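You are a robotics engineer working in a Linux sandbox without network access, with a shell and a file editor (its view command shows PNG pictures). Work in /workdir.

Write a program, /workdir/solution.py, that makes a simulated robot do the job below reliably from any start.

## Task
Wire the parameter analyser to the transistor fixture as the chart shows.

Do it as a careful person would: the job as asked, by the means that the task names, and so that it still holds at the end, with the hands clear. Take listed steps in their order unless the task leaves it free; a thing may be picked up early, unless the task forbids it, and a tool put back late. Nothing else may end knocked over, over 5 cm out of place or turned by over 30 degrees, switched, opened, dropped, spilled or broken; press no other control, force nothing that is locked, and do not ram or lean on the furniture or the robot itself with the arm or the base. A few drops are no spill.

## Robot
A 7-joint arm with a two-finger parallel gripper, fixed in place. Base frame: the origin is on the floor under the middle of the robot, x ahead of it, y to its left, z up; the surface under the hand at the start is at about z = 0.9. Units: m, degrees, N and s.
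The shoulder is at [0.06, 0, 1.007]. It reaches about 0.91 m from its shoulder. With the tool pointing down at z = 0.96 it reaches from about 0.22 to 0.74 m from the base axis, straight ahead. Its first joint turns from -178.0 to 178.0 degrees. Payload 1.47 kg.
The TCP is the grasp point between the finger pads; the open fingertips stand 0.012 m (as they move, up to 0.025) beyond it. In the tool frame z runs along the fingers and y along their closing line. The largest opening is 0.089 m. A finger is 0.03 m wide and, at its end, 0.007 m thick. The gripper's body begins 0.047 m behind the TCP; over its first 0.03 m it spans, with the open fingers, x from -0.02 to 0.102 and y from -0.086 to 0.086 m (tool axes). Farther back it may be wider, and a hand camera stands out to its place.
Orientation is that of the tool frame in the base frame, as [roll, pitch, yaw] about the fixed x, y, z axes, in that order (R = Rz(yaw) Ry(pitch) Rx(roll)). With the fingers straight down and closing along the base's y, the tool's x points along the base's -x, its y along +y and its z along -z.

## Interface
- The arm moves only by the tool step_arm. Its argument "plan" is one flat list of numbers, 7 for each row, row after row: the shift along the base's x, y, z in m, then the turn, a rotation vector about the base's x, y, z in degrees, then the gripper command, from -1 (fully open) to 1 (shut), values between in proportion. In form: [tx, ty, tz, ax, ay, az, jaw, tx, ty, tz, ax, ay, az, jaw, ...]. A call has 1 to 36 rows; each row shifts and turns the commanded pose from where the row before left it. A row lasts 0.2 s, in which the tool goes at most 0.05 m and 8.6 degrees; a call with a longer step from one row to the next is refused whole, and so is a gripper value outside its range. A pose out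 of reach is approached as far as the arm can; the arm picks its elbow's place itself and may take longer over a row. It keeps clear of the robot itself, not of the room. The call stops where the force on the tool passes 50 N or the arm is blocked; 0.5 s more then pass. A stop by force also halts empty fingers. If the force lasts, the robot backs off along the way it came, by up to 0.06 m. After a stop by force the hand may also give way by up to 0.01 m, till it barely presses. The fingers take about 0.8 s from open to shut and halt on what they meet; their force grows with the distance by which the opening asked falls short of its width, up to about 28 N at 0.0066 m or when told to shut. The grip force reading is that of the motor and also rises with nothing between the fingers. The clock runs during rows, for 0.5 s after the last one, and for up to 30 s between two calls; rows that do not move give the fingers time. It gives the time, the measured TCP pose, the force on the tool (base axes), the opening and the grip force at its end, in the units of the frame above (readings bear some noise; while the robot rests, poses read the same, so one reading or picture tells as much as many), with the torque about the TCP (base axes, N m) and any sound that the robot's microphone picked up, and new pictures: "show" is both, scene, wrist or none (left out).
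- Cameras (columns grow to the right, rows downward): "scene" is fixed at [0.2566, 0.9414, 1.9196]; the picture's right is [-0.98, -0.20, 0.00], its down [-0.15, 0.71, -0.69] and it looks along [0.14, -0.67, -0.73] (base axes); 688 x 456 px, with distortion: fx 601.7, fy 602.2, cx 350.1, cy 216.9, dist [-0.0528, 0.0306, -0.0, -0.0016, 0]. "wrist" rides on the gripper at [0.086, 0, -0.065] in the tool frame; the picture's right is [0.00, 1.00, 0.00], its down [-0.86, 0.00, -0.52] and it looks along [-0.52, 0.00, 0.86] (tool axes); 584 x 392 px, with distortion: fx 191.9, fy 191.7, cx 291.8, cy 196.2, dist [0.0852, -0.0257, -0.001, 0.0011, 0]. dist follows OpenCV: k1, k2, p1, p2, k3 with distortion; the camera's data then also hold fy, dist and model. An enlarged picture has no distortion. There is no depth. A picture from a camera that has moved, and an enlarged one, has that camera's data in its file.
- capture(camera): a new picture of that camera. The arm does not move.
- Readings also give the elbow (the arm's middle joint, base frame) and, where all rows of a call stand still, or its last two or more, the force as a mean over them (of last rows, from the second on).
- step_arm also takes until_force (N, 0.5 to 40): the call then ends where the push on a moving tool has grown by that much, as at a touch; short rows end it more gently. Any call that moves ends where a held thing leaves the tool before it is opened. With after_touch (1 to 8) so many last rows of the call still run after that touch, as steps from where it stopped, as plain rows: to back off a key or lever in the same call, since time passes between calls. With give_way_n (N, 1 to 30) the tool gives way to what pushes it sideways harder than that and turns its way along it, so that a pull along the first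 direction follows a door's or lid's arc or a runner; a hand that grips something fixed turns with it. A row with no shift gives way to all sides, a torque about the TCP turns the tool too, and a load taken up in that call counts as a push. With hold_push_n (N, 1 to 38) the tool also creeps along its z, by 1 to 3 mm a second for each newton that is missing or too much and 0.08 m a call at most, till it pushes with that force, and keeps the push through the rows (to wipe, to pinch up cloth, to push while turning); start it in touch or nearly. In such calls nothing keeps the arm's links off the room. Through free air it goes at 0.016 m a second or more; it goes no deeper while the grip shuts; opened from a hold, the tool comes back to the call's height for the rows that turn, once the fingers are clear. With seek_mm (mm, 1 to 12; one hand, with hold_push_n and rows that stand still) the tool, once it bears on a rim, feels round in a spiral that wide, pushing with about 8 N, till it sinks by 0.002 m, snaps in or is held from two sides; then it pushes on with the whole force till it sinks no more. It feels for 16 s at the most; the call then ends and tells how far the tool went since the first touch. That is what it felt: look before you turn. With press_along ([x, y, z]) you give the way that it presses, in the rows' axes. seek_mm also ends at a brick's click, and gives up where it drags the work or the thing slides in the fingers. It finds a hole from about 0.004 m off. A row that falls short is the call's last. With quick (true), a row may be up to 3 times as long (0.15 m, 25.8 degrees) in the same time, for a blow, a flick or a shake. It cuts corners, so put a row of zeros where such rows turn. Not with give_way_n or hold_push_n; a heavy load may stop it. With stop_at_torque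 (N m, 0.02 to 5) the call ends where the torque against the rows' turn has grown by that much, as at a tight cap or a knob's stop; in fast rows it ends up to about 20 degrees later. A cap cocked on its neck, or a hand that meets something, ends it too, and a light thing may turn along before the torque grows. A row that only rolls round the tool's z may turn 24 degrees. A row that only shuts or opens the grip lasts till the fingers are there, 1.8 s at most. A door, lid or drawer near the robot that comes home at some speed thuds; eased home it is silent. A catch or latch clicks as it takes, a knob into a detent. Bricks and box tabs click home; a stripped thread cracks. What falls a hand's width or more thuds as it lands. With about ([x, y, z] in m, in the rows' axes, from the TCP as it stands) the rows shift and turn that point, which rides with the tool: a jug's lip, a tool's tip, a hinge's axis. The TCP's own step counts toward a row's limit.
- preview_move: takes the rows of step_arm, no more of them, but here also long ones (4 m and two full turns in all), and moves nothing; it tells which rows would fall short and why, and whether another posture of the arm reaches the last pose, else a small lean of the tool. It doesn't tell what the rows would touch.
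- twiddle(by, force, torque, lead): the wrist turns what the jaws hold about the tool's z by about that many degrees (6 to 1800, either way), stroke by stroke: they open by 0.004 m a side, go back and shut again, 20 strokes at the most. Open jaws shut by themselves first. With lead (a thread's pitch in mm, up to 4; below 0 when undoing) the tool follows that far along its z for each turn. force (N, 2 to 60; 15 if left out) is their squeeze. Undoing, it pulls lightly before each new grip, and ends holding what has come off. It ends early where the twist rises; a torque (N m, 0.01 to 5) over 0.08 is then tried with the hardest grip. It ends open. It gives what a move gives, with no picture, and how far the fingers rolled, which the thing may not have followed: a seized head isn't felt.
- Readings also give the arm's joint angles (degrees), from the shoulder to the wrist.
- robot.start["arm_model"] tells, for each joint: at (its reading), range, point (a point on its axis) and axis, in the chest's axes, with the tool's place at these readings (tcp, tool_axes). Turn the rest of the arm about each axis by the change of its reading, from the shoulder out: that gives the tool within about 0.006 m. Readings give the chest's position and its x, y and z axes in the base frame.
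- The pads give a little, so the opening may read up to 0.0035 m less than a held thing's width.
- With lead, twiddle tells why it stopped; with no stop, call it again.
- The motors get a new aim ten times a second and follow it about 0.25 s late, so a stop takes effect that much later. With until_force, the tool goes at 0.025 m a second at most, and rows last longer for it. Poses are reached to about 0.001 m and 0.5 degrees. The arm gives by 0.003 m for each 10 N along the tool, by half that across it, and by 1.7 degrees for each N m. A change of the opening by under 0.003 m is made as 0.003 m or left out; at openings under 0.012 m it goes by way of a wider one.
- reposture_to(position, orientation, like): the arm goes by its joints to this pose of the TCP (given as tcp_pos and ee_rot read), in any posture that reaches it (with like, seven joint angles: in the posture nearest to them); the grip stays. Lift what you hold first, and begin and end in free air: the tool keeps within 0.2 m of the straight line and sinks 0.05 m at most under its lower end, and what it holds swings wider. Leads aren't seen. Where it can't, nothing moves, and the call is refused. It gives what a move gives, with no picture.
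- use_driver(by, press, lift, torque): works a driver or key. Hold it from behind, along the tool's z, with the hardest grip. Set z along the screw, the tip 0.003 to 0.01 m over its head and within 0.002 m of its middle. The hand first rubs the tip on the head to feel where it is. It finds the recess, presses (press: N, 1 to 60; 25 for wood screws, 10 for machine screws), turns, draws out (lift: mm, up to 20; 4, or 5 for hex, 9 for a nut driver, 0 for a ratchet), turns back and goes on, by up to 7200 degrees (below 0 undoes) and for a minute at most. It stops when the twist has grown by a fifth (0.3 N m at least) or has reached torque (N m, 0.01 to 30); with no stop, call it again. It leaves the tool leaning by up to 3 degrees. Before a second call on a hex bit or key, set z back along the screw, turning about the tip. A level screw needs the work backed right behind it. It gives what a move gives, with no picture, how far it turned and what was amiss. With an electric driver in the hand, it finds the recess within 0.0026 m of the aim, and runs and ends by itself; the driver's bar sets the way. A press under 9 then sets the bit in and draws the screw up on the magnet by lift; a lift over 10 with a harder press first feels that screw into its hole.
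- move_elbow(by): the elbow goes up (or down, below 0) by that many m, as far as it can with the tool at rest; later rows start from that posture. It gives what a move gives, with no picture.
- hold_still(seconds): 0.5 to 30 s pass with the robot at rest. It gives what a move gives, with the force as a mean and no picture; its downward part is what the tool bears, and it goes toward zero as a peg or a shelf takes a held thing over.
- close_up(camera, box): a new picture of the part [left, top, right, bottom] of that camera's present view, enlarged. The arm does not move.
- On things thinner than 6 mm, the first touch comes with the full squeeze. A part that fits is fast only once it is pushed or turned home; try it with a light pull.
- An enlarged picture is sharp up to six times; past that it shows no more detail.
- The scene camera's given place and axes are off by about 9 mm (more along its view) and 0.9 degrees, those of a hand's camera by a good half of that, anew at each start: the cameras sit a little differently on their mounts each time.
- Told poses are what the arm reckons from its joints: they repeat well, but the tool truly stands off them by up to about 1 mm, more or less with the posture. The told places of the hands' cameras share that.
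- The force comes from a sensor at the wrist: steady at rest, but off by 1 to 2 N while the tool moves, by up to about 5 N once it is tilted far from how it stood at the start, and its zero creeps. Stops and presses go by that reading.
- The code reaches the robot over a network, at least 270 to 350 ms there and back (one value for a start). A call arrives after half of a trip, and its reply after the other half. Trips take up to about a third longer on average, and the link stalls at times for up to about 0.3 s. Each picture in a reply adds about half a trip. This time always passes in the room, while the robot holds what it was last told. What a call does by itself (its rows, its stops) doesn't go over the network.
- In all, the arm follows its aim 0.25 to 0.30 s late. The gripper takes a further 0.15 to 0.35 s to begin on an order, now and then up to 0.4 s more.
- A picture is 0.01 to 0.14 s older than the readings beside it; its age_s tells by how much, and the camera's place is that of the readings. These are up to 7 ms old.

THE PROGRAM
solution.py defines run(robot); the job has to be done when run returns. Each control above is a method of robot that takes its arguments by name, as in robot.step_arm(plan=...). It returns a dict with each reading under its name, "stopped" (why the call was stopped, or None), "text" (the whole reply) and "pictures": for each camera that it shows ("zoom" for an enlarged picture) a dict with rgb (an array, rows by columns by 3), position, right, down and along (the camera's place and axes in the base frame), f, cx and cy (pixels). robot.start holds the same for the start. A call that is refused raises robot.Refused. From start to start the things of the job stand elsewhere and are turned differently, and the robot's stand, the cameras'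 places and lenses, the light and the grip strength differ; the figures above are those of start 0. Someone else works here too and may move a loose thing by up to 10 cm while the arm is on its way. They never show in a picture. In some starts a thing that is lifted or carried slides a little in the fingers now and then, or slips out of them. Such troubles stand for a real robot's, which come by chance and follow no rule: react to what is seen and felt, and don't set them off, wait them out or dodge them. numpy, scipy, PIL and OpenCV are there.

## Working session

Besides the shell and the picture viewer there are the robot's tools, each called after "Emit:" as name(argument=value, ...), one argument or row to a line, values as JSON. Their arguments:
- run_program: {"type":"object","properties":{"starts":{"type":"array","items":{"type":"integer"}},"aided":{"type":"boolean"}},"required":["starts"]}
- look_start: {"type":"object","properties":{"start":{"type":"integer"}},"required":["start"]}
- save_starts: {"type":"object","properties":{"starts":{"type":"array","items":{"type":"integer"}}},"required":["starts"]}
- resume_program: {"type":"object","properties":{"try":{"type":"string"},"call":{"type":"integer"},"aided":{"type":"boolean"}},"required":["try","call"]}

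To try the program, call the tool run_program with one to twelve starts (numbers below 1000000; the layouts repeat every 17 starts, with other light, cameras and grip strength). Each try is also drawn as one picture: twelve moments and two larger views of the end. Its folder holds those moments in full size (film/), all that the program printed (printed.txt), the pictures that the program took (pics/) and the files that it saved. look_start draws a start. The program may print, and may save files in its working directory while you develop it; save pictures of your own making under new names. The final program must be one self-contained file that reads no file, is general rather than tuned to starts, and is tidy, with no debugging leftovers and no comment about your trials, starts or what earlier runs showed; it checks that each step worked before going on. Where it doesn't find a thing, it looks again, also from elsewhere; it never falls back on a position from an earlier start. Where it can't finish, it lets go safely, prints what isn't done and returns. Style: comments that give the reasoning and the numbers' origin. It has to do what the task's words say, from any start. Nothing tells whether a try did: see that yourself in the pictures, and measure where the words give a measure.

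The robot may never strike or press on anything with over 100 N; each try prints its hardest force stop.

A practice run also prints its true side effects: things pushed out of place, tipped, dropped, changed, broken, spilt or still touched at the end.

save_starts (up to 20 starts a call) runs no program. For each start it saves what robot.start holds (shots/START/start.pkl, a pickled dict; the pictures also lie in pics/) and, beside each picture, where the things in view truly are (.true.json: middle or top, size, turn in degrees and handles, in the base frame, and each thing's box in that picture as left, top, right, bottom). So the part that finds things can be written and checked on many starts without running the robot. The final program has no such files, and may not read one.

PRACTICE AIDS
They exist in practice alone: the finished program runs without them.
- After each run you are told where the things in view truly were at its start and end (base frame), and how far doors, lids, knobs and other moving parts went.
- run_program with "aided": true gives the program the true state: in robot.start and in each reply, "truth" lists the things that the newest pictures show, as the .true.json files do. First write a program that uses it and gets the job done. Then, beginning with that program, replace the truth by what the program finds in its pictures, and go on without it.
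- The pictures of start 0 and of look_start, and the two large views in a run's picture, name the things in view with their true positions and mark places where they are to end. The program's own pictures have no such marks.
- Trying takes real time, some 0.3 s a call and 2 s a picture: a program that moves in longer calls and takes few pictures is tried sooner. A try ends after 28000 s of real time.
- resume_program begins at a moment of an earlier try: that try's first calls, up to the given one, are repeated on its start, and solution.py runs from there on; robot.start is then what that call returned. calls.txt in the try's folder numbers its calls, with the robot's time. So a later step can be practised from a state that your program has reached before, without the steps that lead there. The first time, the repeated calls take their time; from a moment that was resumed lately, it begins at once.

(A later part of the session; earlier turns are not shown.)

View /workdir/v/a.png

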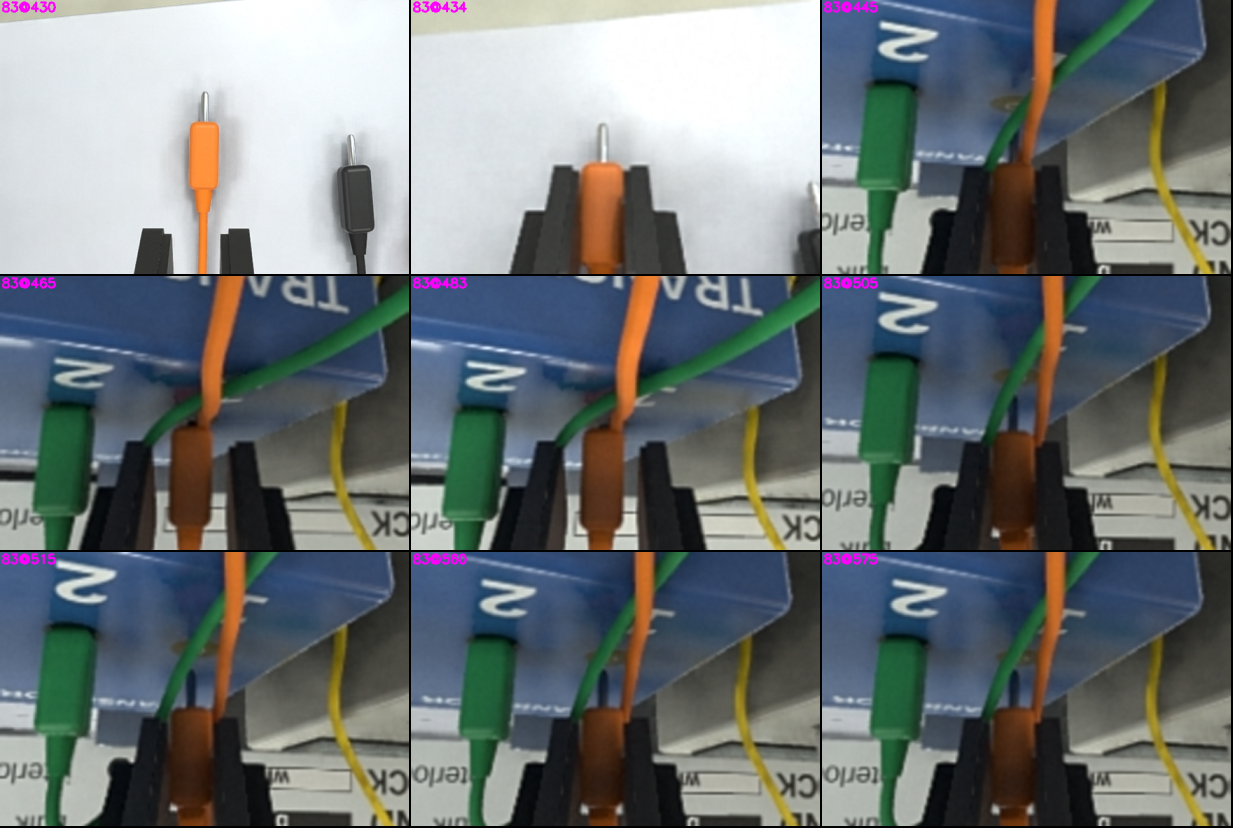

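```bash
cd /workdir && ls src && wc -l src/*.py && cat mk.sh && cat src/a_geometry.py src/b_arm.py
```

```text
a_geometry.py
b_arm.py
c_boxes.py
d_bench.py
dev.py
e_plugs.py
f_handle.py
g_wire.py
h_free.py
i_chart.py
j_main.py
   131 src/a_geometry.py
   206 src/b_arm.py
   183 src/c_boxes.py
   123 src/d_bench.py
    27 src/dev.py
   214 src/e_plugs.py
   415 src/f_handle.py
   261 src/g_wire.py
   210 src/h_free.py
   122 src/i_chart.py
    32 src/j_main.py
  1924 total
#!/bin/sh
# usage: mk.sh [experiment.py]  (dev build) ; mk.sh final
cd /workdir
if [ "$1" = final ]; then cat src/[a-z]_*.py > solution.py; else cat src/[a-z]_*.py src/dev.py $1 > solution.py; fi
python3 -m py_compile solution.py && wc -l solution.py
"""Wire the parameter analyser to the transistor fixture as the wiring chart shows."""
from itertools import combinations, islice, product

import cv2
import numpy as np
from scipy import ndimage
from scipy.optimize import least_squares
from scipy.spatial.transform import Rotation

UP = np.array([0.0, 0.0, 1.0])
MAX_OPENING = 0.089


class Trouble(Exception):
    """A step did not work; the text says which."""


# ---------------------------------------------------------------- geometry

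def heading(azimuth):
    """The level unit vector at this azimuth (degrees from the base's x)."""
    return np.array([np.cos(np.radians(azimuth)), np.sin(np.radians(azimuth)), 0.0])


def azimuth_of(vector):
    return float(np.degrees(np.arctan2(vector[1], vector[0])))


def wrap(angle):
    return (angle + 180.0) % 360.0 - 180.0


def turn(axis, angle):
    return Rotation.from_rotvec(np.asarray(axis, float) * angle, degrees=True).as_matrix()


def lean(azimuth, tilt):
    """Tool axes with the camera's side toward the azimuth and the fingers tilted that way."""
    a, t = heading(azimuth), np.radians(tilt)
    z = a * np.sin(t) - UP * np.cos(t)
    x = a * np.cos(t) + UP * np.sin(t)
    return np.column_stack([x, np.cross(z, x), z])


def level_grid(centre, azimuth, half_length, half_width, cell):
    """Points of a level patch, laid out as seen from above with the azimuth at the top."""
    rows, columns = (int(round(h / cell)) for h in (half_length, half_width))
    ahead = -cell * np.arange(-rows, rows + 1)[:, None, None]
    left = -cell * np.arange(-columns, columns + 1)[None, :, None]
    return centre + ahead * heading(azimuth) + left * heading(azimuth + 90)


def grid_point(grid, row, column):
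    return grid[0, 0] + row * (grid[1, 0] - grid[0, 0]) + column * (grid[0, 1] - grid[0, 0])


def peak(score):
    """Row, column (to a part of a cell, by a parabola) and value of a map's highest point."""
    i, j = np.unravel_index(np.argmax(score), score.shape)

    def offset(line, k):
        if not 0 < k < len(line) - 1:
            return 0.0
        bend = line[k - 1] - 2 * line[k] + line[k + 1]
        return 0.5 * (line[k - 1] - line[k + 1]) / bend if bend < 0 else 0.0

    return i + offset(score[:, j], i), j + offset(score[i], j), float(score[i, j])


def correlate(image, template, mask=None):
    """Normalised correlation; flat places, where it is undefined, count as no match."""
    score = cv2.matchTemplate(np.float32(image), np.float32(template), cv2.TM_CCOEFF_NORMED,
                              mask=None if mask is None else np.float32(mask))
    return np.where(np.abs(np.nan_to_num(score, nan=9.0)) <= 1.001, score, 0.0)


# ---------------------------------------------------------------- cameras

# The hand camera's place and axes (right, down, along) in the tool frame, from the data sheet.
CAMERA_PLACE = np.array([0.0861, 0.0, -0.0655])
CAMERA_SQUINT = 31.12
CAMERA_AXES = turn([0, 1, 0], -CAMERA_SQUINT) @ turn(UP, 90)


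class View:
    """A picture with its camera. mount is the true camera's shift and turn from the told one."""

    def __init__(self, picture, mount=np.zeros(6)):
        self.picture = picture
        self.rgb = picture["rgb"]
        self.focal = np.array([picture["f"], picture.get("fy", picture["f"])])
        self.middle = np.array([picture["cx"], picture["cy"]])
        self.dist = np.array(picture.get("dist", np.zeros(5)), float)
        told = np.column_stack([picture["right"], picture["down"], picture["along"]])
        told = Rotation.from_matrix(told).as_matrix()
        self.place = picture["position"] + told @ mount[:3]
        self.axes = told @ Rotation.from_rotvec(mount[3:]).as_matrix()
        # The told camera pose is steadier than the TCP reading, so it serves as the tool's pose.
        self.tool_axes = told @ CAMERA_AXES.T
        self.tcp = picture["position"] - self.tool_axes @ CAMERA_PLACE

    def project(self, points):
        local = (np.asarray(points) - self.place) @ self.axes
        depth = np.maximum(local[..., 2], 1e-6)
        x, y = local[..., 0] / depth, local[..., 1] / depth
        k1, k2, p1, p2, _ = self.dist
        r2 = x * x + y * y
        scale = 1 + k1 * r2 + k2 * r2 * r2
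        bent = np.stack([x * scale + 2 * p1 * x * y + p2 * (r2 + 2 * x * x),
                         y * scale + p1 * (r2 + 2 * y * y) + 2 * p2 * x * y], -1)
        # Beyond the picture's corners the distortion polynomial folds back.
        return np.where((r2 < 3.2)[..., None], bent * self.focal + self.middle, -1000.0)

    def ray(self, pixel):
        flat = (np.asarray(pixel, float) - self.middle) / self.focal
        x, y = cv2.undistortPoints(flat.reshape(1, 1, 2), np.eye(3), self.dist).ravel()
        return self.axes @ np.array([x, y, 1.0])

    def on_plane(self, pixel, point, normal=UP):
        ray = self.ray(pixel)
        return self.place + ray * ((point - self.place) @ normal) / (ray @ normal)

    def sample(self, points):
        """The colours seen at a grid of points, and which of them lie in the picture."""
        pixels = np.float32(self.project(points))
        limit = np.array(self.rgb.shape[1::-1]) - 2
        colours = cv2.remap(self.rgb, pixels[..., 0], pixels[..., 1], cv2.INTER_CUBIC,
                            borderMode=cv2.BORDER_REPLICATE)
        return np.float32(colours), ((pixels >= 1) & (pixels <= limit)).all(-1)


# ---------------------------------------------------------------- the arm

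class Arm:
    """Moves the tool through absolute poses; keeps the commanded pose, which the rows shift."""

    def __init__(self, robot):
        self.robot = robot
        self.reply = robot.start
        self.lens = robot.start["pictures"]["wrist"]
        self.mount = np.zeros(6)
        self.opening = robot.start["gripper_width"]
        self.heard = ""
        self.take_reading()

    def take_reading(self, view=None):
        """Go on from where the tool is. The readings' noise is about 1 mm at the fingertips,
        so before fine work this is done with a picture, whose pose has none."""
        self.place, self.axes = (view.tcp, view.tool_axes) if view else (self.tcp, self.tool_axes)

    @property
    def tcp(self):
        return np.array(self.reply["tcp_pos"])

    @property
    def tool_axes(self):
        return Rotation.from_euler("xyz", self.reply["ee_rot"], degrees=True).as_matrix()

    @property
    def force(self):
        return np.array(self.reply["wrist_force"])

    @property
    def width(self):
        return self.reply["gripper_width"]

    @property
    def joints(self):
        return np.array(self.reply["joint angles"])

    def send(self, rows, **options):
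        """Run rows of (shift, turn); True if they all ran."""
        jaw = float(np.clip(1 - 2 * self.opening / MAX_OPENING, -1, 1))
        for first in range(0, len(rows), 36):
            part = rows[first:first + 36]
            plan = [float(number) for row in part for number in (*row, jaw)]
            self.reply = self.robot.step_arm(plan=plan, **options)
            self.heard += str(self.reply.get("heard") or "")
            for row in part:
                self.place = self.place + row[:3]
                self.axes = Rotation.from_rotvec(row[3:], degrees=True).as_matrix() @ self.axes
            # Rows that fall short are not reported as a stop, but leave the tool elsewhere too.
            if self.reply["stopped"] or "out of reach" in self.reply["text"] or np.linalg.norm(self.tcp - self.place) > 0.04:
                self.take_reading()
                return False
        return True

    def move(self, *poses, step=0.04, **options):
        """Go straight from pose to pose (place, axes); True if nothing stopped the arm."""
        rows, place, axes = [], self.place, self.axes
        for next_place, next_axes in poses:
            shift = next_place - place
            rotation = Rotation.from_matrix(next_axes @ axes.T).as_rotvec(degrees=True)
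            count = int(np.ceil(max(np.linalg.norm(shift) / step, np.linalg.norm(rotation) / 8, 1)))
            rows += [np.r_[shift, rotation] / count] * count
            place, axes = next_place, next_axes
        return self.send(rows, **options)

    def shift(self, by, **options):
        return self.move((self.place + by, self.axes), **options)

    def grip(self, opening, **options):
        self.opening = opening
        self.send([np.zeros(6)], **options)

    def reposture(self, place, axes, joints):
        """Go by the joints, which also undoes any twisted posture; True if the arm could."""
        angles = Rotation.from_matrix(axes).as_euler("xyz", degrees=True)
        try:
            self.reply = self.robot.reposture_to(position=[float(v) for v in place],
                                                 orientation=[float(v) for v in angles],
                                                 like=[float(v) for v in joints])
        except self.robot.Refused:
            return False
        self.take_reading()
        return not self.reply["stopped"]

    def look(self):
        return View(self.robot.capture(camera="wrist")["pictures"]["wrist"], self.mount)

    def expected_view(self):
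        """The hand camera as it stands now, for aiming a close-up."""
        right, down, along = (self.tool_axes @ CAMERA_AXES).T
        place = self.tcp + self.tool_axes @ CAMERA_PLACE
        return View(dict(self.lens, position=place, right=right, down=down, along=along), self.mount)

    def look_at(self, points):
        """A close-up that holds these points, at most six times enlarged (no sharper beyond)."""
        pixels = self.expected_view().project(np.reshape(points, (-1, 3)))
        size = np.array(self.lens["rgb"].shape[1::-1], float)
        low, high = np.clip(pixels.min(0), 0, size), np.clip(pixels.max(0), 0, size)
        half = size / 2 * max(((high - low) / size).max(), 1 / 6)
        middle = np.clip((low + high) / 2, half, size - half)
        box = [int(round(v)) for v in (*(middle - half), *(middle + half))]
        return View(self.robot.close_up(camera="wrist", box=box)["pictures"]["zoom"], self.mount)


def camera_pose(place, azimuth, tilt):
    """The tool pose that puts the hand camera here, looking tilt degrees from straight down."""
    axes = lean(azimuth, tilt + CAMERA_SQUINT)
    return place - axes @ CAMERA_PLACE, axes


def hand_blocks(opening):
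    """The hand as blocks (x, y and z ranges in the tool frame), measured from pictures of it."""
    w = opening / 2
    finger = [(-0.016, 0.016, w, w + 0.007, -0.021, 0.024),
              (-0.008, 0.008, w, w + 0.014, -0.021, 0.013),
              (-0.014, 0.014, w, w + 0.018, -0.030, -0.016),
              (-0.007, 0.007, w, w + 0.035, -0.046, -0.028),
              (-0.008, 0.008, w, w + 0.053, -0.068, -0.042)]
    body = [(-0.025, 0.025, -0.053, 0.053, -0.080, -0.047),
            (-0.038, 0.038, -0.053, 0.053, -0.155, -0.080),
            (-0.058, -0.035, -0.013, 0.013, -0.126, -0.086),
            (0.020, 0.102, -0.020, 0.020, -0.095, -0.050),
            (-0.050, 0.050, -0.050, 0.050, -0.300, -0.155)]
    return finger + [(x0, x1, -y1, -y0, z0, z1) for x0, x1, y0, y1, z0, z1 in finger] + body


def block_points(block, spacing):
    spans = [np.linspace(low, high, int((high - low) / spacing) + 2) for low, high in np.reshape(block, (3, 2))]
    return np.stack(np.meshgrid(*spans), -1).reshape(-1, 3)


# The camera mast on the robot's own stand, and how far the elbow's middle must keep from it.
MAST, MAST_CLEARANCE = np.array([-0.095, 0.16]), 0.125


class Chain:
    """The arm's joints, to foresee the postures that a path will bring."""

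    def __init__(self, start):
        model = start["arm_model"]
        chest, chest_axes = np.array(start["chest position"]), np.array(start["chest axes"]).T
        self.zero, self.limits = np.array(model["at"]), np.array(model["range"])
        self.points = chest + np.array(model["point"]) @ chest_axes.T
        self.directions = np.array(model["axis"]) @ chest_axes.T
        self.tcp = chest + chest_axes @ model["tcp"]
        self.axes = chest_axes @ np.array(model["tool_axes"]).T

    def forward(self, joints):
        turns = Rotation.from_rotvec(self.directions * (joints - self.zero)[:, None], degrees=True).as_matrix()
        rotation, shift, points, directions = np.eye(3), np.zeros(3), [], []
        for point, direction, own in zip(self.points, self.directions, turns):
            points.append(rotation @ point + shift)
            directions.append(rotation @ direction)
            rotation = rotation @ own
            shift = points[-1] - rotation @ point
        return rotation @ self.tcp + shift, rotation @ self.axes, np.array(points), np.array(directions)

    def reach(self, joints, place, axes):
        """The joints for a pose by the least motion, which is how the arm chooses too; or None."""
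        for _ in range(25):
            tcp, tool, points, directions = self.forward(joints)
            error = np.r_[place - tcp, Rotation.from_matrix(axes @ tool.T).as_rotvec()]
            if np.abs(error).max() < 0.001:
                return joints
            jacobian = np.vstack([np.cross(directions, tcp - points).T, directions.T])
            change = jacobian.T @ np.linalg.solve(jacobian @ jacobian.T + 1e-4 * np.eye(6), error)
            joints = joints + np.degrees(change) * min(1.0, 0.3 / np.abs(change).max())
        return None

    def strain(self, joints, poses, floor):
        """How awkward the way through these poses is: under 1 it is safe, and 0 is easy."""
        worst = 0.0
        for place, axes in poses:
            tcp, tool = self.forward(joints)[:2]
            rotation = Rotation.from_matrix(axes @ tool.T).as_rotvec()
            count = int(max(np.linalg.norm(place - tcp) / 0.06, np.linalg.norm(rotation) / 0.25)) + 1
            for part in np.arange(1, count + 1) / count:
                joints = self.reach(joints, tcp + part * (place - tcp),
                                    Rotation.from_rotvec(part * rotation).as_matrix() @ tool)
                if joints is None:
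                    return np.inf
                elbow = self.forward(joints)[2][2:4]
                margin = np.minimum(joints - self.limits[:, 0], self.limits[:, 1] - joints).min()
                worst = max(worst, 1 - (margin - 6) / 24, 1 - (elbow[:, 2].min() - floor - 0.17) / 0.1,
                            1 - (np.linalg.norm(elbow[:, :2] - MAST, axis=1).min() - MAST_CLEARANCE) / 0.05)
        return worst

    def best_posture(self, poses, floor):
        """The strain and the joints of the best elbow swing to begin these poses with."""
        place, axes = poses[0]
        bearing = azimuth_of(place)
        roll = wrap(bearing - azimuth_of(axes[:, 0]))
        best = (np.inf, None)
        for swing in (0, 25, -25, 50, -50, 80, -80):
            joints = self.reach(np.array([bearing + swing, -30, -swing, 100, 0, 80, roll]), place, axes)
            if joints is not None:
                strain = self.strain(joints, poses, floor) + abs(swing) / 500
                if strain < best[0]:
                    best = (strain, joints)
            if best[0] < 0.25:
                break
        return best
```

```bash
cd /workdir && cat src/f_handle.py
```

```text
# ---------------------------------------------------------------- handling leads on the table

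# The hand takes a lying plug leaning this far toward its pin. Turned by a right angle, it then
# leans 40 degrees the other way with the pin down, and the cord leaves freely beside the fingers.
PICK_TILT = 50
# The finger corner that is lowest in that lean, and the place along the plug where it goes.
FINGER_CORNER, CORNER_ALONG = np.array([-0.015, 0.0, 0.024]), -0.010
# What the opening reads with a plug gripped squarely, with one gripped anyhow, and with a cord.
SQUARE_HOLD, ANY_HOLD, CORD_HOLD = (0.0115, 0.0142), (0.010, 0.03), (0.0012, 0.0045)
# A free lead drags with under 1 N and the reading strays by 2 N; a box turns from 6 N on.
MOST_PULL = 4.5
# Straight up, a cord under a box's edge may be pulled harder: 17 N take the box's weight off it.
MOST_LIFT = 21
# A plug nearer than this to the line of the boxes' faces may have its cord under their edge.
TUCKED = 0.04
# How far a plug can lie from the socket of its other end with some slack left in the 0.6 m cord.
TETHER = 0.48


class Grasp:
    """A way to take what lies at a point of the table: the hand leans by tilt toward the azimuth,
    is rolled about that direction, and sets its lowest corner down this far along from the point."""

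    def __init__(self, point, azimuth, tilt=PICK_TILT, roll=0, opening=0.022, along=CORNER_ALONG):
        self.point, self.azimuth, self.tilt, self.roll = point, azimuth, tilt, roll
        self.opening, self.along = opening, along

    def pose(self, height=0.0, point=None, swing=0.0):
        """The tool's pose at this height over the grasp, or over another point and swung round."""
        way = heading(self.azimuth + swing)
        axes = turn(way, self.roll) @ lean(self.azimuth + swing, self.tilt)
        # Rolled, one finger's outer edge meets the table first.
        height += (self.opening / 2 + 0.007) * abs(np.sin(np.radians(self.roll)))
        return (self.point if point is None else point) + self.along * way + UP * height - axes @ FINGER_CORNER, axes

    def meets(self, points, margin=0.0015):
        """Which of these points lie in the fingers or between them."""
        place, axes = self.pose()
        x, y, z = np.abs((points - place) @ axes[:, 0]), np.abs((points - place) @ axes[:, 1]), (points - place) @ axes[:, 2]
        return np.any([(x < wide + margin) & (y < outer + margin) & (z < end + margin)
                       for _, wide, _, outer, _, end in hand_blocks(self.opening)[:2]], axis=0)


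class Handler(Bench):
    """Finds leads on the table, takes them up and lays them down. side is +1 for left, -1 for right."""

    def __init__(self, arm):
        super().__init__(arm)
        self.map = None
        # What the last close look showed of the other leads: their plugs, and points of their cords.
        self.plugs_near, self.cords_near = [], np.zeros((0, 3))
        self.tried_places, self.failed_grasps, self.false_plugs = [], [], []
        # Where a lead last slipped out, and what the force sensor read just before the last grasp.
        self.lost_at, self.idle_force = arm.tcp, arm.force

    def on_table(self, point):
        return np.r_[point[:2], self.table]

    def room(self, points):
        """Level distance from the nearer box."""
        return np.min([box.outside(points) for box in self.boxes], axis=0)

    def in_front(self, points):
        """Distance in front of the line of the nearer box's face."""
        analyser, fixture = self.boxes
        return -BOX_FRONT - np.where(analyser.outside(points) < fixture.outside(points),
                                     analyser.local(points)[..., 0], fixture.local(points)[..., 0])

    def beyond(self, points):
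        """Distance outward from the boxes' outer sides, below 0 within their span."""
        analyser, fixture = self.boxes
        return np.maximum(analyser.local(points)[..., 1], -fixture.local(points)[..., 1]) - BOX_HALF_WIDTH

    def seated_ends(self, colour):
        return [(box, index) for box in self.boxes for index, plugged in box.plugged.items() if plugged == colour]

    def tries(self, point, within=0.015):
        """How often a lead has been taken at this point; if it lies there still, another way is due."""
        return sum(np.linalg.norm((point - place)[:2]) < within for place in self.tried_places)

    def clearance(self, pose, opening):
        """How far the hand in this pose keeps from the boxes and the plugs that stand in them."""
        points = pose[0] + np.vstack([block_points(block, 0.01) for block in hand_blocks(opening)]) @ pose[1].T
        gaps = []
        for box in self.boxes:
            over = box.local(points)[:, 2]
            gaps.append(np.maximum(box.outside(points), over).min())
            for index in box.plugged:
                aside = np.linalg.norm((points - box.socket(index))[:, :2], axis=1)
                gaps.append(np.maximum(aside - 0.009, over - STANDING_HEIGHT).min())
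        return min(gaps)

    def can_go(self, *poses):
        return self.chain.strain(self.arm.joints, poses, self.table) < 1

    def stage(self, *poses):
        """Take, high over the bench, the posture from which these poses go best; True if there is one."""
        start = self.high_pose(azimuth_of(poses[0][1][:, 0]))
        strain, joints = self.chain.best_posture([start, *poses], self.table)
        log('strain', strain)
        return strain < 1 and self.arm.reposture(*start, joints)

    def withdraw(self):
        """Let go and lift the hand clear of everything."""
        arm = self.arm
        if arm.opening == 0.0:
            arm.grip(arm.width + 0.011)
        arm.shift(UP * max(self.table + 0.24 - arm.place[2], 0.0))

    def persist(self, step, attempts):
        """Repeat a step until it goes through; True if it did."""
        for _ in range(attempts):
            try:
                step()
                return True
            except Trouble as trouble:
                log('TROUBLE', trouble)
                self.withdraw()
        return False

    # -------- looking

    def overlook(self, aside=0.0):
        """From above: check the boxes, and map the table with a sharper picture of each half."""
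        self.arm.opening = 0.012
        self.go_over()
        self.arm.move(self.high_pose(self.azimuth, aside))
        view = self.arm.look()
        if self.follow_boxes(view):
            self.arm.move(self.high_pose(self.azimuth, aside))
            view = self.arm.look()
        level = UP * (self.table + PLUG_WIDTH / 2)
        halves = [self.arm.look_at([self.ahead * ahead + self.left * left * side + level
                                    for ahead in (0.26, 0.68) for left in (-0.03, 0.57)]) for side in (1, -1)]
        self.map = Patch([view, *halves], level_grid(self.ahead * 0.5 + level, self.azimuth, 0.32, 0.62, 0.0015), self.hidden)

    def mapped_plugs(self, colour):
        """What the map shows of this colour's plugs in front of the boxes or beside them, best first."""
        # A stretch of cord scores about 0.5, tape on the floor up to 0.65, and a plug over 0.7.
        least = np.where(self.map.on_bench(0.01), 0.5, 0.68)
        return [plug for plug in find_plugs(self.map, colour, 0.002, 0.5)
                if plug.score > self.map.at(least, plug.centre) and self.room(plug.centre) < 0.45
                and self.in_front(plug.centre) > -(BOX_FRONT + BOX_BACK) * (self.beyond(plug.centre) > 0)]

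    def look_down(self, point, azimuth, half, then=()):
        """The table round a point from close above, in a posture that suits the poses to come; or None."""
        point = self.on_table(point) + UP * 0.008
        for toward, tilt, after in ((azimuth, 0, then), (azimuth, 0, ()), (self.azimuth, 0, ()), (self.azimuth, 25, ())):
            # The fingertips show just below the picture's middle, so the aim is a little short.
            aim = point - 0.012 * heading(toward)
            pose = camera_pose(aim - max(0.21, 2.2 * half) * lean(toward, tilt)[:, 2], toward, tilt)
            if self.clearance(pose, 0.012) > 0.015 and self.stage(pose, *after) and self.arm.move(pose):
                grid = level_grid(point, toward, half, 1.45 * half, half / 120)
                view = self.arm.look_at(grid[::len(grid) - 1, ::grid.shape[1] - 1])
                self.arm.take_reading(view)
                return Patch([view], grid, self.hidden)
        return None

    def plugs_in(self, patch, colour):
        """The plugs of this colour in a close look; black and white ones must show their pin."""
        plugs = [plug for plug in find_plugs(patch, colour, 0.0007, 0.6 if colour in HUES else 0.5)
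                 if colour in HUES or patch.shows_pin(plug)]
        # A plug's relief and cord, with their shadow, can pass for a second plug that points backward.
        return [plug for rank, plug in enumerate(plugs)
                if all(np.linalg.norm(plug.centre - better.point(-0.03)) > 0.025 for better in plugs[:rank])]

    def is_tucked(self, plug):
        return self.in_front(plug.centre) < TUCKED and self.tries(plug.centre) < 3

    def locate(self, colour, side, then):
        """A lying plug of this colour, seen from close by, or None. A tucked one comes first, since
        pulling at its other end would jam it against a box; then the one on this side."""
        def merit(plug):
            doubts = sum(other.colour == colour and np.linalg.norm(other.centre - plug.centre) < 0.02 for other in self.false_plugs)
            return (min(plug.score, 0.75) + 0.15 * side * (plug.centre @ self.left) + 0.2 * self.is_tucked(plug) * (plug.score > 0.6)
                    + 0.3 * self.map.at(bench, plug.centre) - 0.15 * doubts)

        for aside in (0.0, 0.2 * side, -0.2 * side):
            self.overlook(aside)
            bench = self.map.on_bench(0.0)
            plugs = self.mapped_plugs(colour)
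            log('rough', [(p.centre, round(p.azimuth, 1), round(p.score, 2)) for p in plugs[:4]])
            for rough in sorted(plugs, key=merit, reverse=True)[:3]:
                patch = self.look_down(rough.centre, rough.azimuth, 0.06, then(rough))
                found = [plug for plug in (self.plugs_in(patch, colour) if patch else [])
                         if np.linalg.norm(plug.centre - rough.centre) < 0.035]
                log('close', [(p.centre, round(p.azimuth, 1), round(p.score, 2)) for p in found[:2]])
                if found:
                    self.plugs_near = [plug for other in COLOURS for plug in self.plugs_in(patch, other)
                                       if np.linalg.norm(plug.centre - found[0].centre) > 0.008]
                    self.cords_near = patch.foreign(colour)
                    log('others', [(p.colour, p.centre, round(p.azimuth, 1), round(p.score, 2)) for p in self.plugs_near])
                    return found[0]
                self.false_plugs.append(rough)
                self.withdraw()
        return None

    # -------- taking

    def promising(self, grasp):
        """Whether the hand has room for a grasp, and none like it has failed."""
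        tops = [np.c_[plug.top()[:, :2], np.minimum(plug.top()[:, 2], self.table + PLUG_WIDTH)] for plug in self.plugs_near]
        return (self.clearance(grasp.pose(), grasp.opening) > 0.005 and not any(grasp.meets(top).any() for top in tops)
                and not any(np.linalg.norm(grasp.point - other.point) < 0.005 and abs(wrap(grasp.azimuth - other.azimuth)) < 15
                            for other in self.failed_grasps))

    def crowding(self, grasp):
        """About how many millimetres of other leads' cords lie under the fingertips or between them."""
        points = self.cords_near * [1, 1, 0] + UP * (self.table + CORD_WIDTH)
        return len(np.unique(np.rint(points[grasp.meets(points)] * 1000), axis=0)) / (CORD_WIDTH * 1000)

    def plug_grasps(self, plug, firm):
        """Grasps of a plug, best first. One that lies skew to the fingers squares itself as they shut.
        A firm grasp is good for plugging in; the others hold less, but do to move the plug."""
        def awkwardness(choice):
            flip, tilt, roll, skew = choice
            # Rolled far, one finger only catches the plug's upper edge.
            return flip / 180 + abs(tilt - PICK_TILT) / 60 + (roll / 7) ** 2 + abs(skew) / 10

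        choices = (product([0], [PICK_TILT], [0], range(-30, 31, 10)) if firm
                   else product((0, 180), (60, PICK_TILT, 30, 15, 0), (0, 10, -10, 15, -15, 20, -20), range(-40, 41, 10)))
        for flip, tilt, roll, skew in sorted(choices, key=awkwardness):
            for opening in (0.022, 0.019):
                yield Grasp(self.on_table(plug.centre), plug.azimuth + flip + skew, tilt, roll, opening + 0.0004 * abs(skew))

    def cord_grasp(self, colour, near, apart=0.0):
        """A pinch of this colour's cord as near to a point as there is room, but this far from it; or None."""
        self.go_over()
        patch = self.look_down(near, self.azimuth, 0.11)
        if not patch:
            return None
        self.plugs_near, self.cords_near = [], patch.foreign(colour)
        choices = []
        for point, azimuth in list(zip(*find_cord(patch, colour)))[::6]:
            distance = np.linalg.norm((point - near)[:2])
            for flip in (0, 180) if distance > apart and self.room(point) > 0.02 else ():
                grasp = Grasp(self.on_table(point), azimuth + flip, 0, 0, 0.013, FINGER_CORNER[0])
                # Another cord under the fingertips would hold them off the table.
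                choices.append((distance + 0.01 * min(self.crowding(grasp), 12) + 0.1 * self.tries(point)
                                + abs(wrap(grasp.azimuth - self.azimuth)) * 1e-4, grasp))
        for cost, grasp in sorted(choices, key=lambda choice: choice[0]):
            if self.promising(grasp) and self.can_go(grasp.pose(0.07), grasp.pose()):
                log('cord grasp', grasp.point, grasp.azimuth, 'cost', cost, len(choices))
                return grasp
        return None

    def take(self, grasp, hold, flatten=False):
        """Feel for the table, shut the fingers and check the opening; gives the view at that moment."""
        arm = self.arm
        log('take', grasp.point, 'az', round(grasp.azimuth), 'tilt', grasp.tilt, 'roll', grasp.roll, 'open', grasp.opening, 'crowding', round(self.crowding(grasp), 1))
        self.tried_places.append(grasp.point)
        arm.opening = grasp.opening
        if arm.move(grasp.pose(0.07), grasp.pose(0.022)):
            self.idle_force = arm.force
            arm.move(grasp.pose(-0.005), step=0.003, until_force=3)
        landed = (arm.tcp - grasp.pose()[0])[2]
        log('landed', round(landed * 1000, 1))
        # On a neighbouring cord the fingers still reach the plug; on a plug they don't.
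        if landed < 0.007:
            # A cord that lies close beside the plug would come along, so the fingers shut above it.
            low = landed < 0.003 and hold is not CORD_HOLD
            raised = low and (flatten or self.crowding(grasp) > 3)
            arm.shift(UP * (0.0007 + CORD_WIDTH * raised))
            arm.grip(0.0, show="wrist")
            if arm.width > hold[1] and low and not raised:
                arm.grip(grasp.opening)
                arm.shift(UP * CORD_WIDTH)
                arm.grip(0.0, show="wrist")
            log('width', arm.width)
            if hold[0] < arm.width < hold[1]:
                if flatten:
                    # A plug that stands nose-down on its bent cord turns flat between the pads.
                    before = arm.tcp
                    arm.shift(-UP * 0.008, step=0.001, until_force=7, show="wrist")
                    log('flattened', ((before - arm.tcp)[2] * 1000).round(1), arm.force)
                view = View(arm.reply["pictures"]["wrist"], arm.mount)
                if flatten:
                    arm.shift(UP * 0.004)
                return view
        self.failed_grasps.append(grasp)
        raise Trouble("the fingers did not get hold of the lead")

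    def carry(self, *poses, step=0.025, **options):
        """Move with a lead in the fingers; True if nothing stopped the arm."""
        arrived = self.arm.move(*poses, step=step, **options)
        if self.arm.width < CORD_HOLD[0]:
            self.lost_at = self.arm.tcp
            raise Trouble("the lead slipped out")
        return arrived

    def draw(self, *poses):
        """Carry a lead that may catch on something; False if it did, and then the pull is eased."""
        start = self.arm.place
        if self.carry(*poses, step=0.02, until_force=MOST_PULL):
            return True
        log('caught', self.arm.force, self.arm.tcp)
        back = (start - self.arm.place) * [1, 1, 0]
        self.arm.shift(back * 0.01 / max(np.linalg.norm(back), 0.01))
        return False

    def lay_down(self, grasp, point, swing=0.0):
        """Set the held lead down at a point, or short of it where its cord comes taut."""
        self.draw(grasp.pose(0.03, point, swing))
        self.arm.shift(UP * (grasp.pose(-0.003)[0] - self.arm.place)[2], step=0.004, until_force=2.5)
        self.withdraw()

    # -------- making room

    def free_place(self, plug, azimuth):
        """The least cluttered place nearby for a plug that is to lie at this azimuth."""
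        grid, cell = self.map.grid, self.map.cell
        down, right = cell * np.mgrid[-30:31, -30:31]
        c, s = np.cos(np.radians(azimuth - self.map.azimuth)), np.sin(np.radians(azimuth - self.map.azimuth))
        window = np.float32((np.abs(down * c + right * s) < 0.035) & (np.abs(down * s - right * c) < 0.02))
        cover = np.maximum(self.map.anything(), 0.3 * ~self.map.seen)
        clutter = cv2.filter2D(np.float32(cover), -1, window / window.sum())
        way = (grid - plug.centre) * [1, 1, 0]
        distance = np.linalg.norm(way, axis=-1)
        # The hand needs 9 cm in front of the boxes.
        allowed = self.map.on_bench(0.06) & (distance > 0.04) & (self.in_front(grid) > 0.09) & (self.in_front(grid) < 0.24)
        allowed &= self.beyond(grid) < max(self.beyond(plug.centre), 0.04)
        for box, index in self.seated_ends(plug.colour):
            allowed &= np.linalg.norm((grid - box.socket(index))[..., :2], axis=-1) < TETHER
        # Pushed backward, the cord would buckle and tip the plug.
        cost = 3 * clutter + distance + 1.5 * np.maximum(-way @ heading(azimuth), 0) + 10 * ~allowed
        return self.on_table(grid[np.unravel_index(np.argmin(cost), cost.shape)])

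    def peel(self, grasp):
        """Peel a held lead out from under a box's edge. The slant of the taut cord shows where it is
        pinched; pulled from right above that place, it comes out bit by bit and the box stays."""
        arm, axes = self.arm, grasp.pose()[1]
        self.draw(grasp.pose(0.03))
        zero, onward, heaved = self.idle_force, None, 0.0
        # A cord is 0.6 m long, and the higher the hand goes, the more it drags the other plug.
        top = ceiling = self.table + 0.4
        for _ in range(30):
            pull, rise, limit = zero - arm.force, UP * 0.05, 6
            if np.linalg.norm(pull) > 1.5:
                way, held = pull / np.linalg.norm(pull), arm.place + axes[:, 2] * 0.018
                length = (held[2] - self.table) / max(way[2], 0.3)
                pinch = self.on_table(held - length * way)
                onward = -self.left * np.sign(way @ self.left) if onward is None else onward
                # A little in front of the pinch and beyond it, the bend rolls along the edge.
                place = arm.place + pinch - held + length * (0.97 * UP + 0.1 * (onward - self.ahead))
                place[2] = min(place[2], ceiling)
                while self.clearance((place, axes), PLUG_WIDTH) < 0.008:
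                    place -= 0.005 * self.ahead
                log('peel', 'pull', pull.round(1), 'pinch', pinch, 'room', self.room(pinch).round(3), 'length', round(length, 3), 'heaved', round(heaved, 3))
                steps = [(arm.place + share * (place - arm.place), axes) for share in (1, 0.5, 0.25)]
                self.carry(next(filter(self.can_go, steps), (arm.place, axes)), step=0.01, until_force=6)
                top = min(arm.place[2] + 0.1, ceiling)
                if way[2] > 0.9 and abs(self.room(pinch)) < 0.03:
                    rise, limit = (UP + onward / 2) * 0.02, MOST_LIFT - np.linalg.norm(zero - arm.force)
            start = arm.place
            # A cord that stays tight while it rises is lifting the box.
            if start[2] > top - 0.005 or heaved > 0.04 or not self.can_go((start + rise, axes)):
                break
            self.carry((start + rise, axes), step=0.004 if limit > 6 else 0.01, until_force=max(limit, 1))
            heaved += (arm.place - start)[2] * (np.linalg.norm(zero - arm.force) > 10)
        log('peeled', arm.place, (zero - arm.force).round(1))

    def relocate(self, plug):
        """Move a plug to where the hand can take it firmly: by its body, or else by its cord."""
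        # It lies best along the bench, pointing away from where the rest of its lead is.
        seated = [box for box, _ in self.seated_ends(plug.colour)]
        side = (1 if seated[0] is self.boxes[1] else -1) if seated else np.sign(wrap(plug.azimuth - self.azimuth))
        error = wrap(self.azimuth + 90 * side - plug.azimuth)
        swing = np.clip(error - np.clip(error, -15, 15), -75, 75)
        place = self.free_place(plug, plug.azimuth + swing)
        log('relocate to', place, 'swing', swing, 'failures', self.tries(plug.centre))
        grasps = filter(self.promising, self.plug_grasps(plug, False))
        for grasp in islice(grasps, 30 if self.tries(plug.centre) % 3 < 2 else 0):
            poses = grasp.pose(0.07), grasp.pose(), grasp.pose(0.03, place, swing)
            if self.can_go(*poses) or self.stage(*poses):
                self.take(grasp, ANY_HOLD)
                break
        else:
            self.withdraw()
            self.tried_places.append(plug.centre)
            grasp = self.cord_grasp(plug.colour, plug.point(-0.02), 0.035)
            if not grasp:
                self.withdraw()
                return self.haul(plug.colour)
            self.take(grasp, CORD_HOLD)
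            # Near its plug the cord is stiff enough to take the plug along.
            place, swing = self.on_table(grasp.point + place - plug.centre), 0.0
        # Straight out from the boxes first, so as not to cut a corner.
        out = grasp.point - self.ahead * max(0.06 - self.in_front(grasp.point), 0.0)
        if not self.draw(grasp.pose(0.006), grasp.pose(0.02, out), grasp.pose(0.03, place, swing)):
            self.peel(grasp)
        self.lay_down(grasp, place, swing)

    def haul(self, colour):
        """Draw a lead into the open by its cord, when its plug is hidden, lies on a box or hangs off
        the table; False if no place is left at which to try that."""
        anchors = [box.socket(index) for box, index in self.seated_ends(colour)] or [box.centre for box in self.boxes]
        goal = self.on_table(np.mean(anchors, axis=0) - self.ahead * (BOX_FRONT + 0.17))
        points = find_cord(self.map, colour)[0]
        points = points[(self.in_front(points) > 0.05) & (self.map.at(self.map.on_bench(0.04), points) > 0.5)]
        # What is farthest from the goal is nearest to the loose end. Places that led to nothing are passed over.
        points = [point for point in points if not self.tries(point, 0.05)]
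        if not points:
            return False
        self.tried_places.append(max(points, key=lambda point: min(np.linalg.norm(point - goal), TETHER)))
        grasp = self.cord_grasp(colour, self.tried_places[-1])
        if not grasp:
            return False
        self.take(grasp, CORD_HOLD)
        # Held high, the cord draws its plug over whatever else stands on the box.
        if not self.draw(grasp.pose(0.04), grasp.pose(0.14, (grasp.point + goal) / 2), grasp.pose(0.1, goal)):
            self.peel(grasp)
        self.lay_down(grasp, goal)
        return True
```

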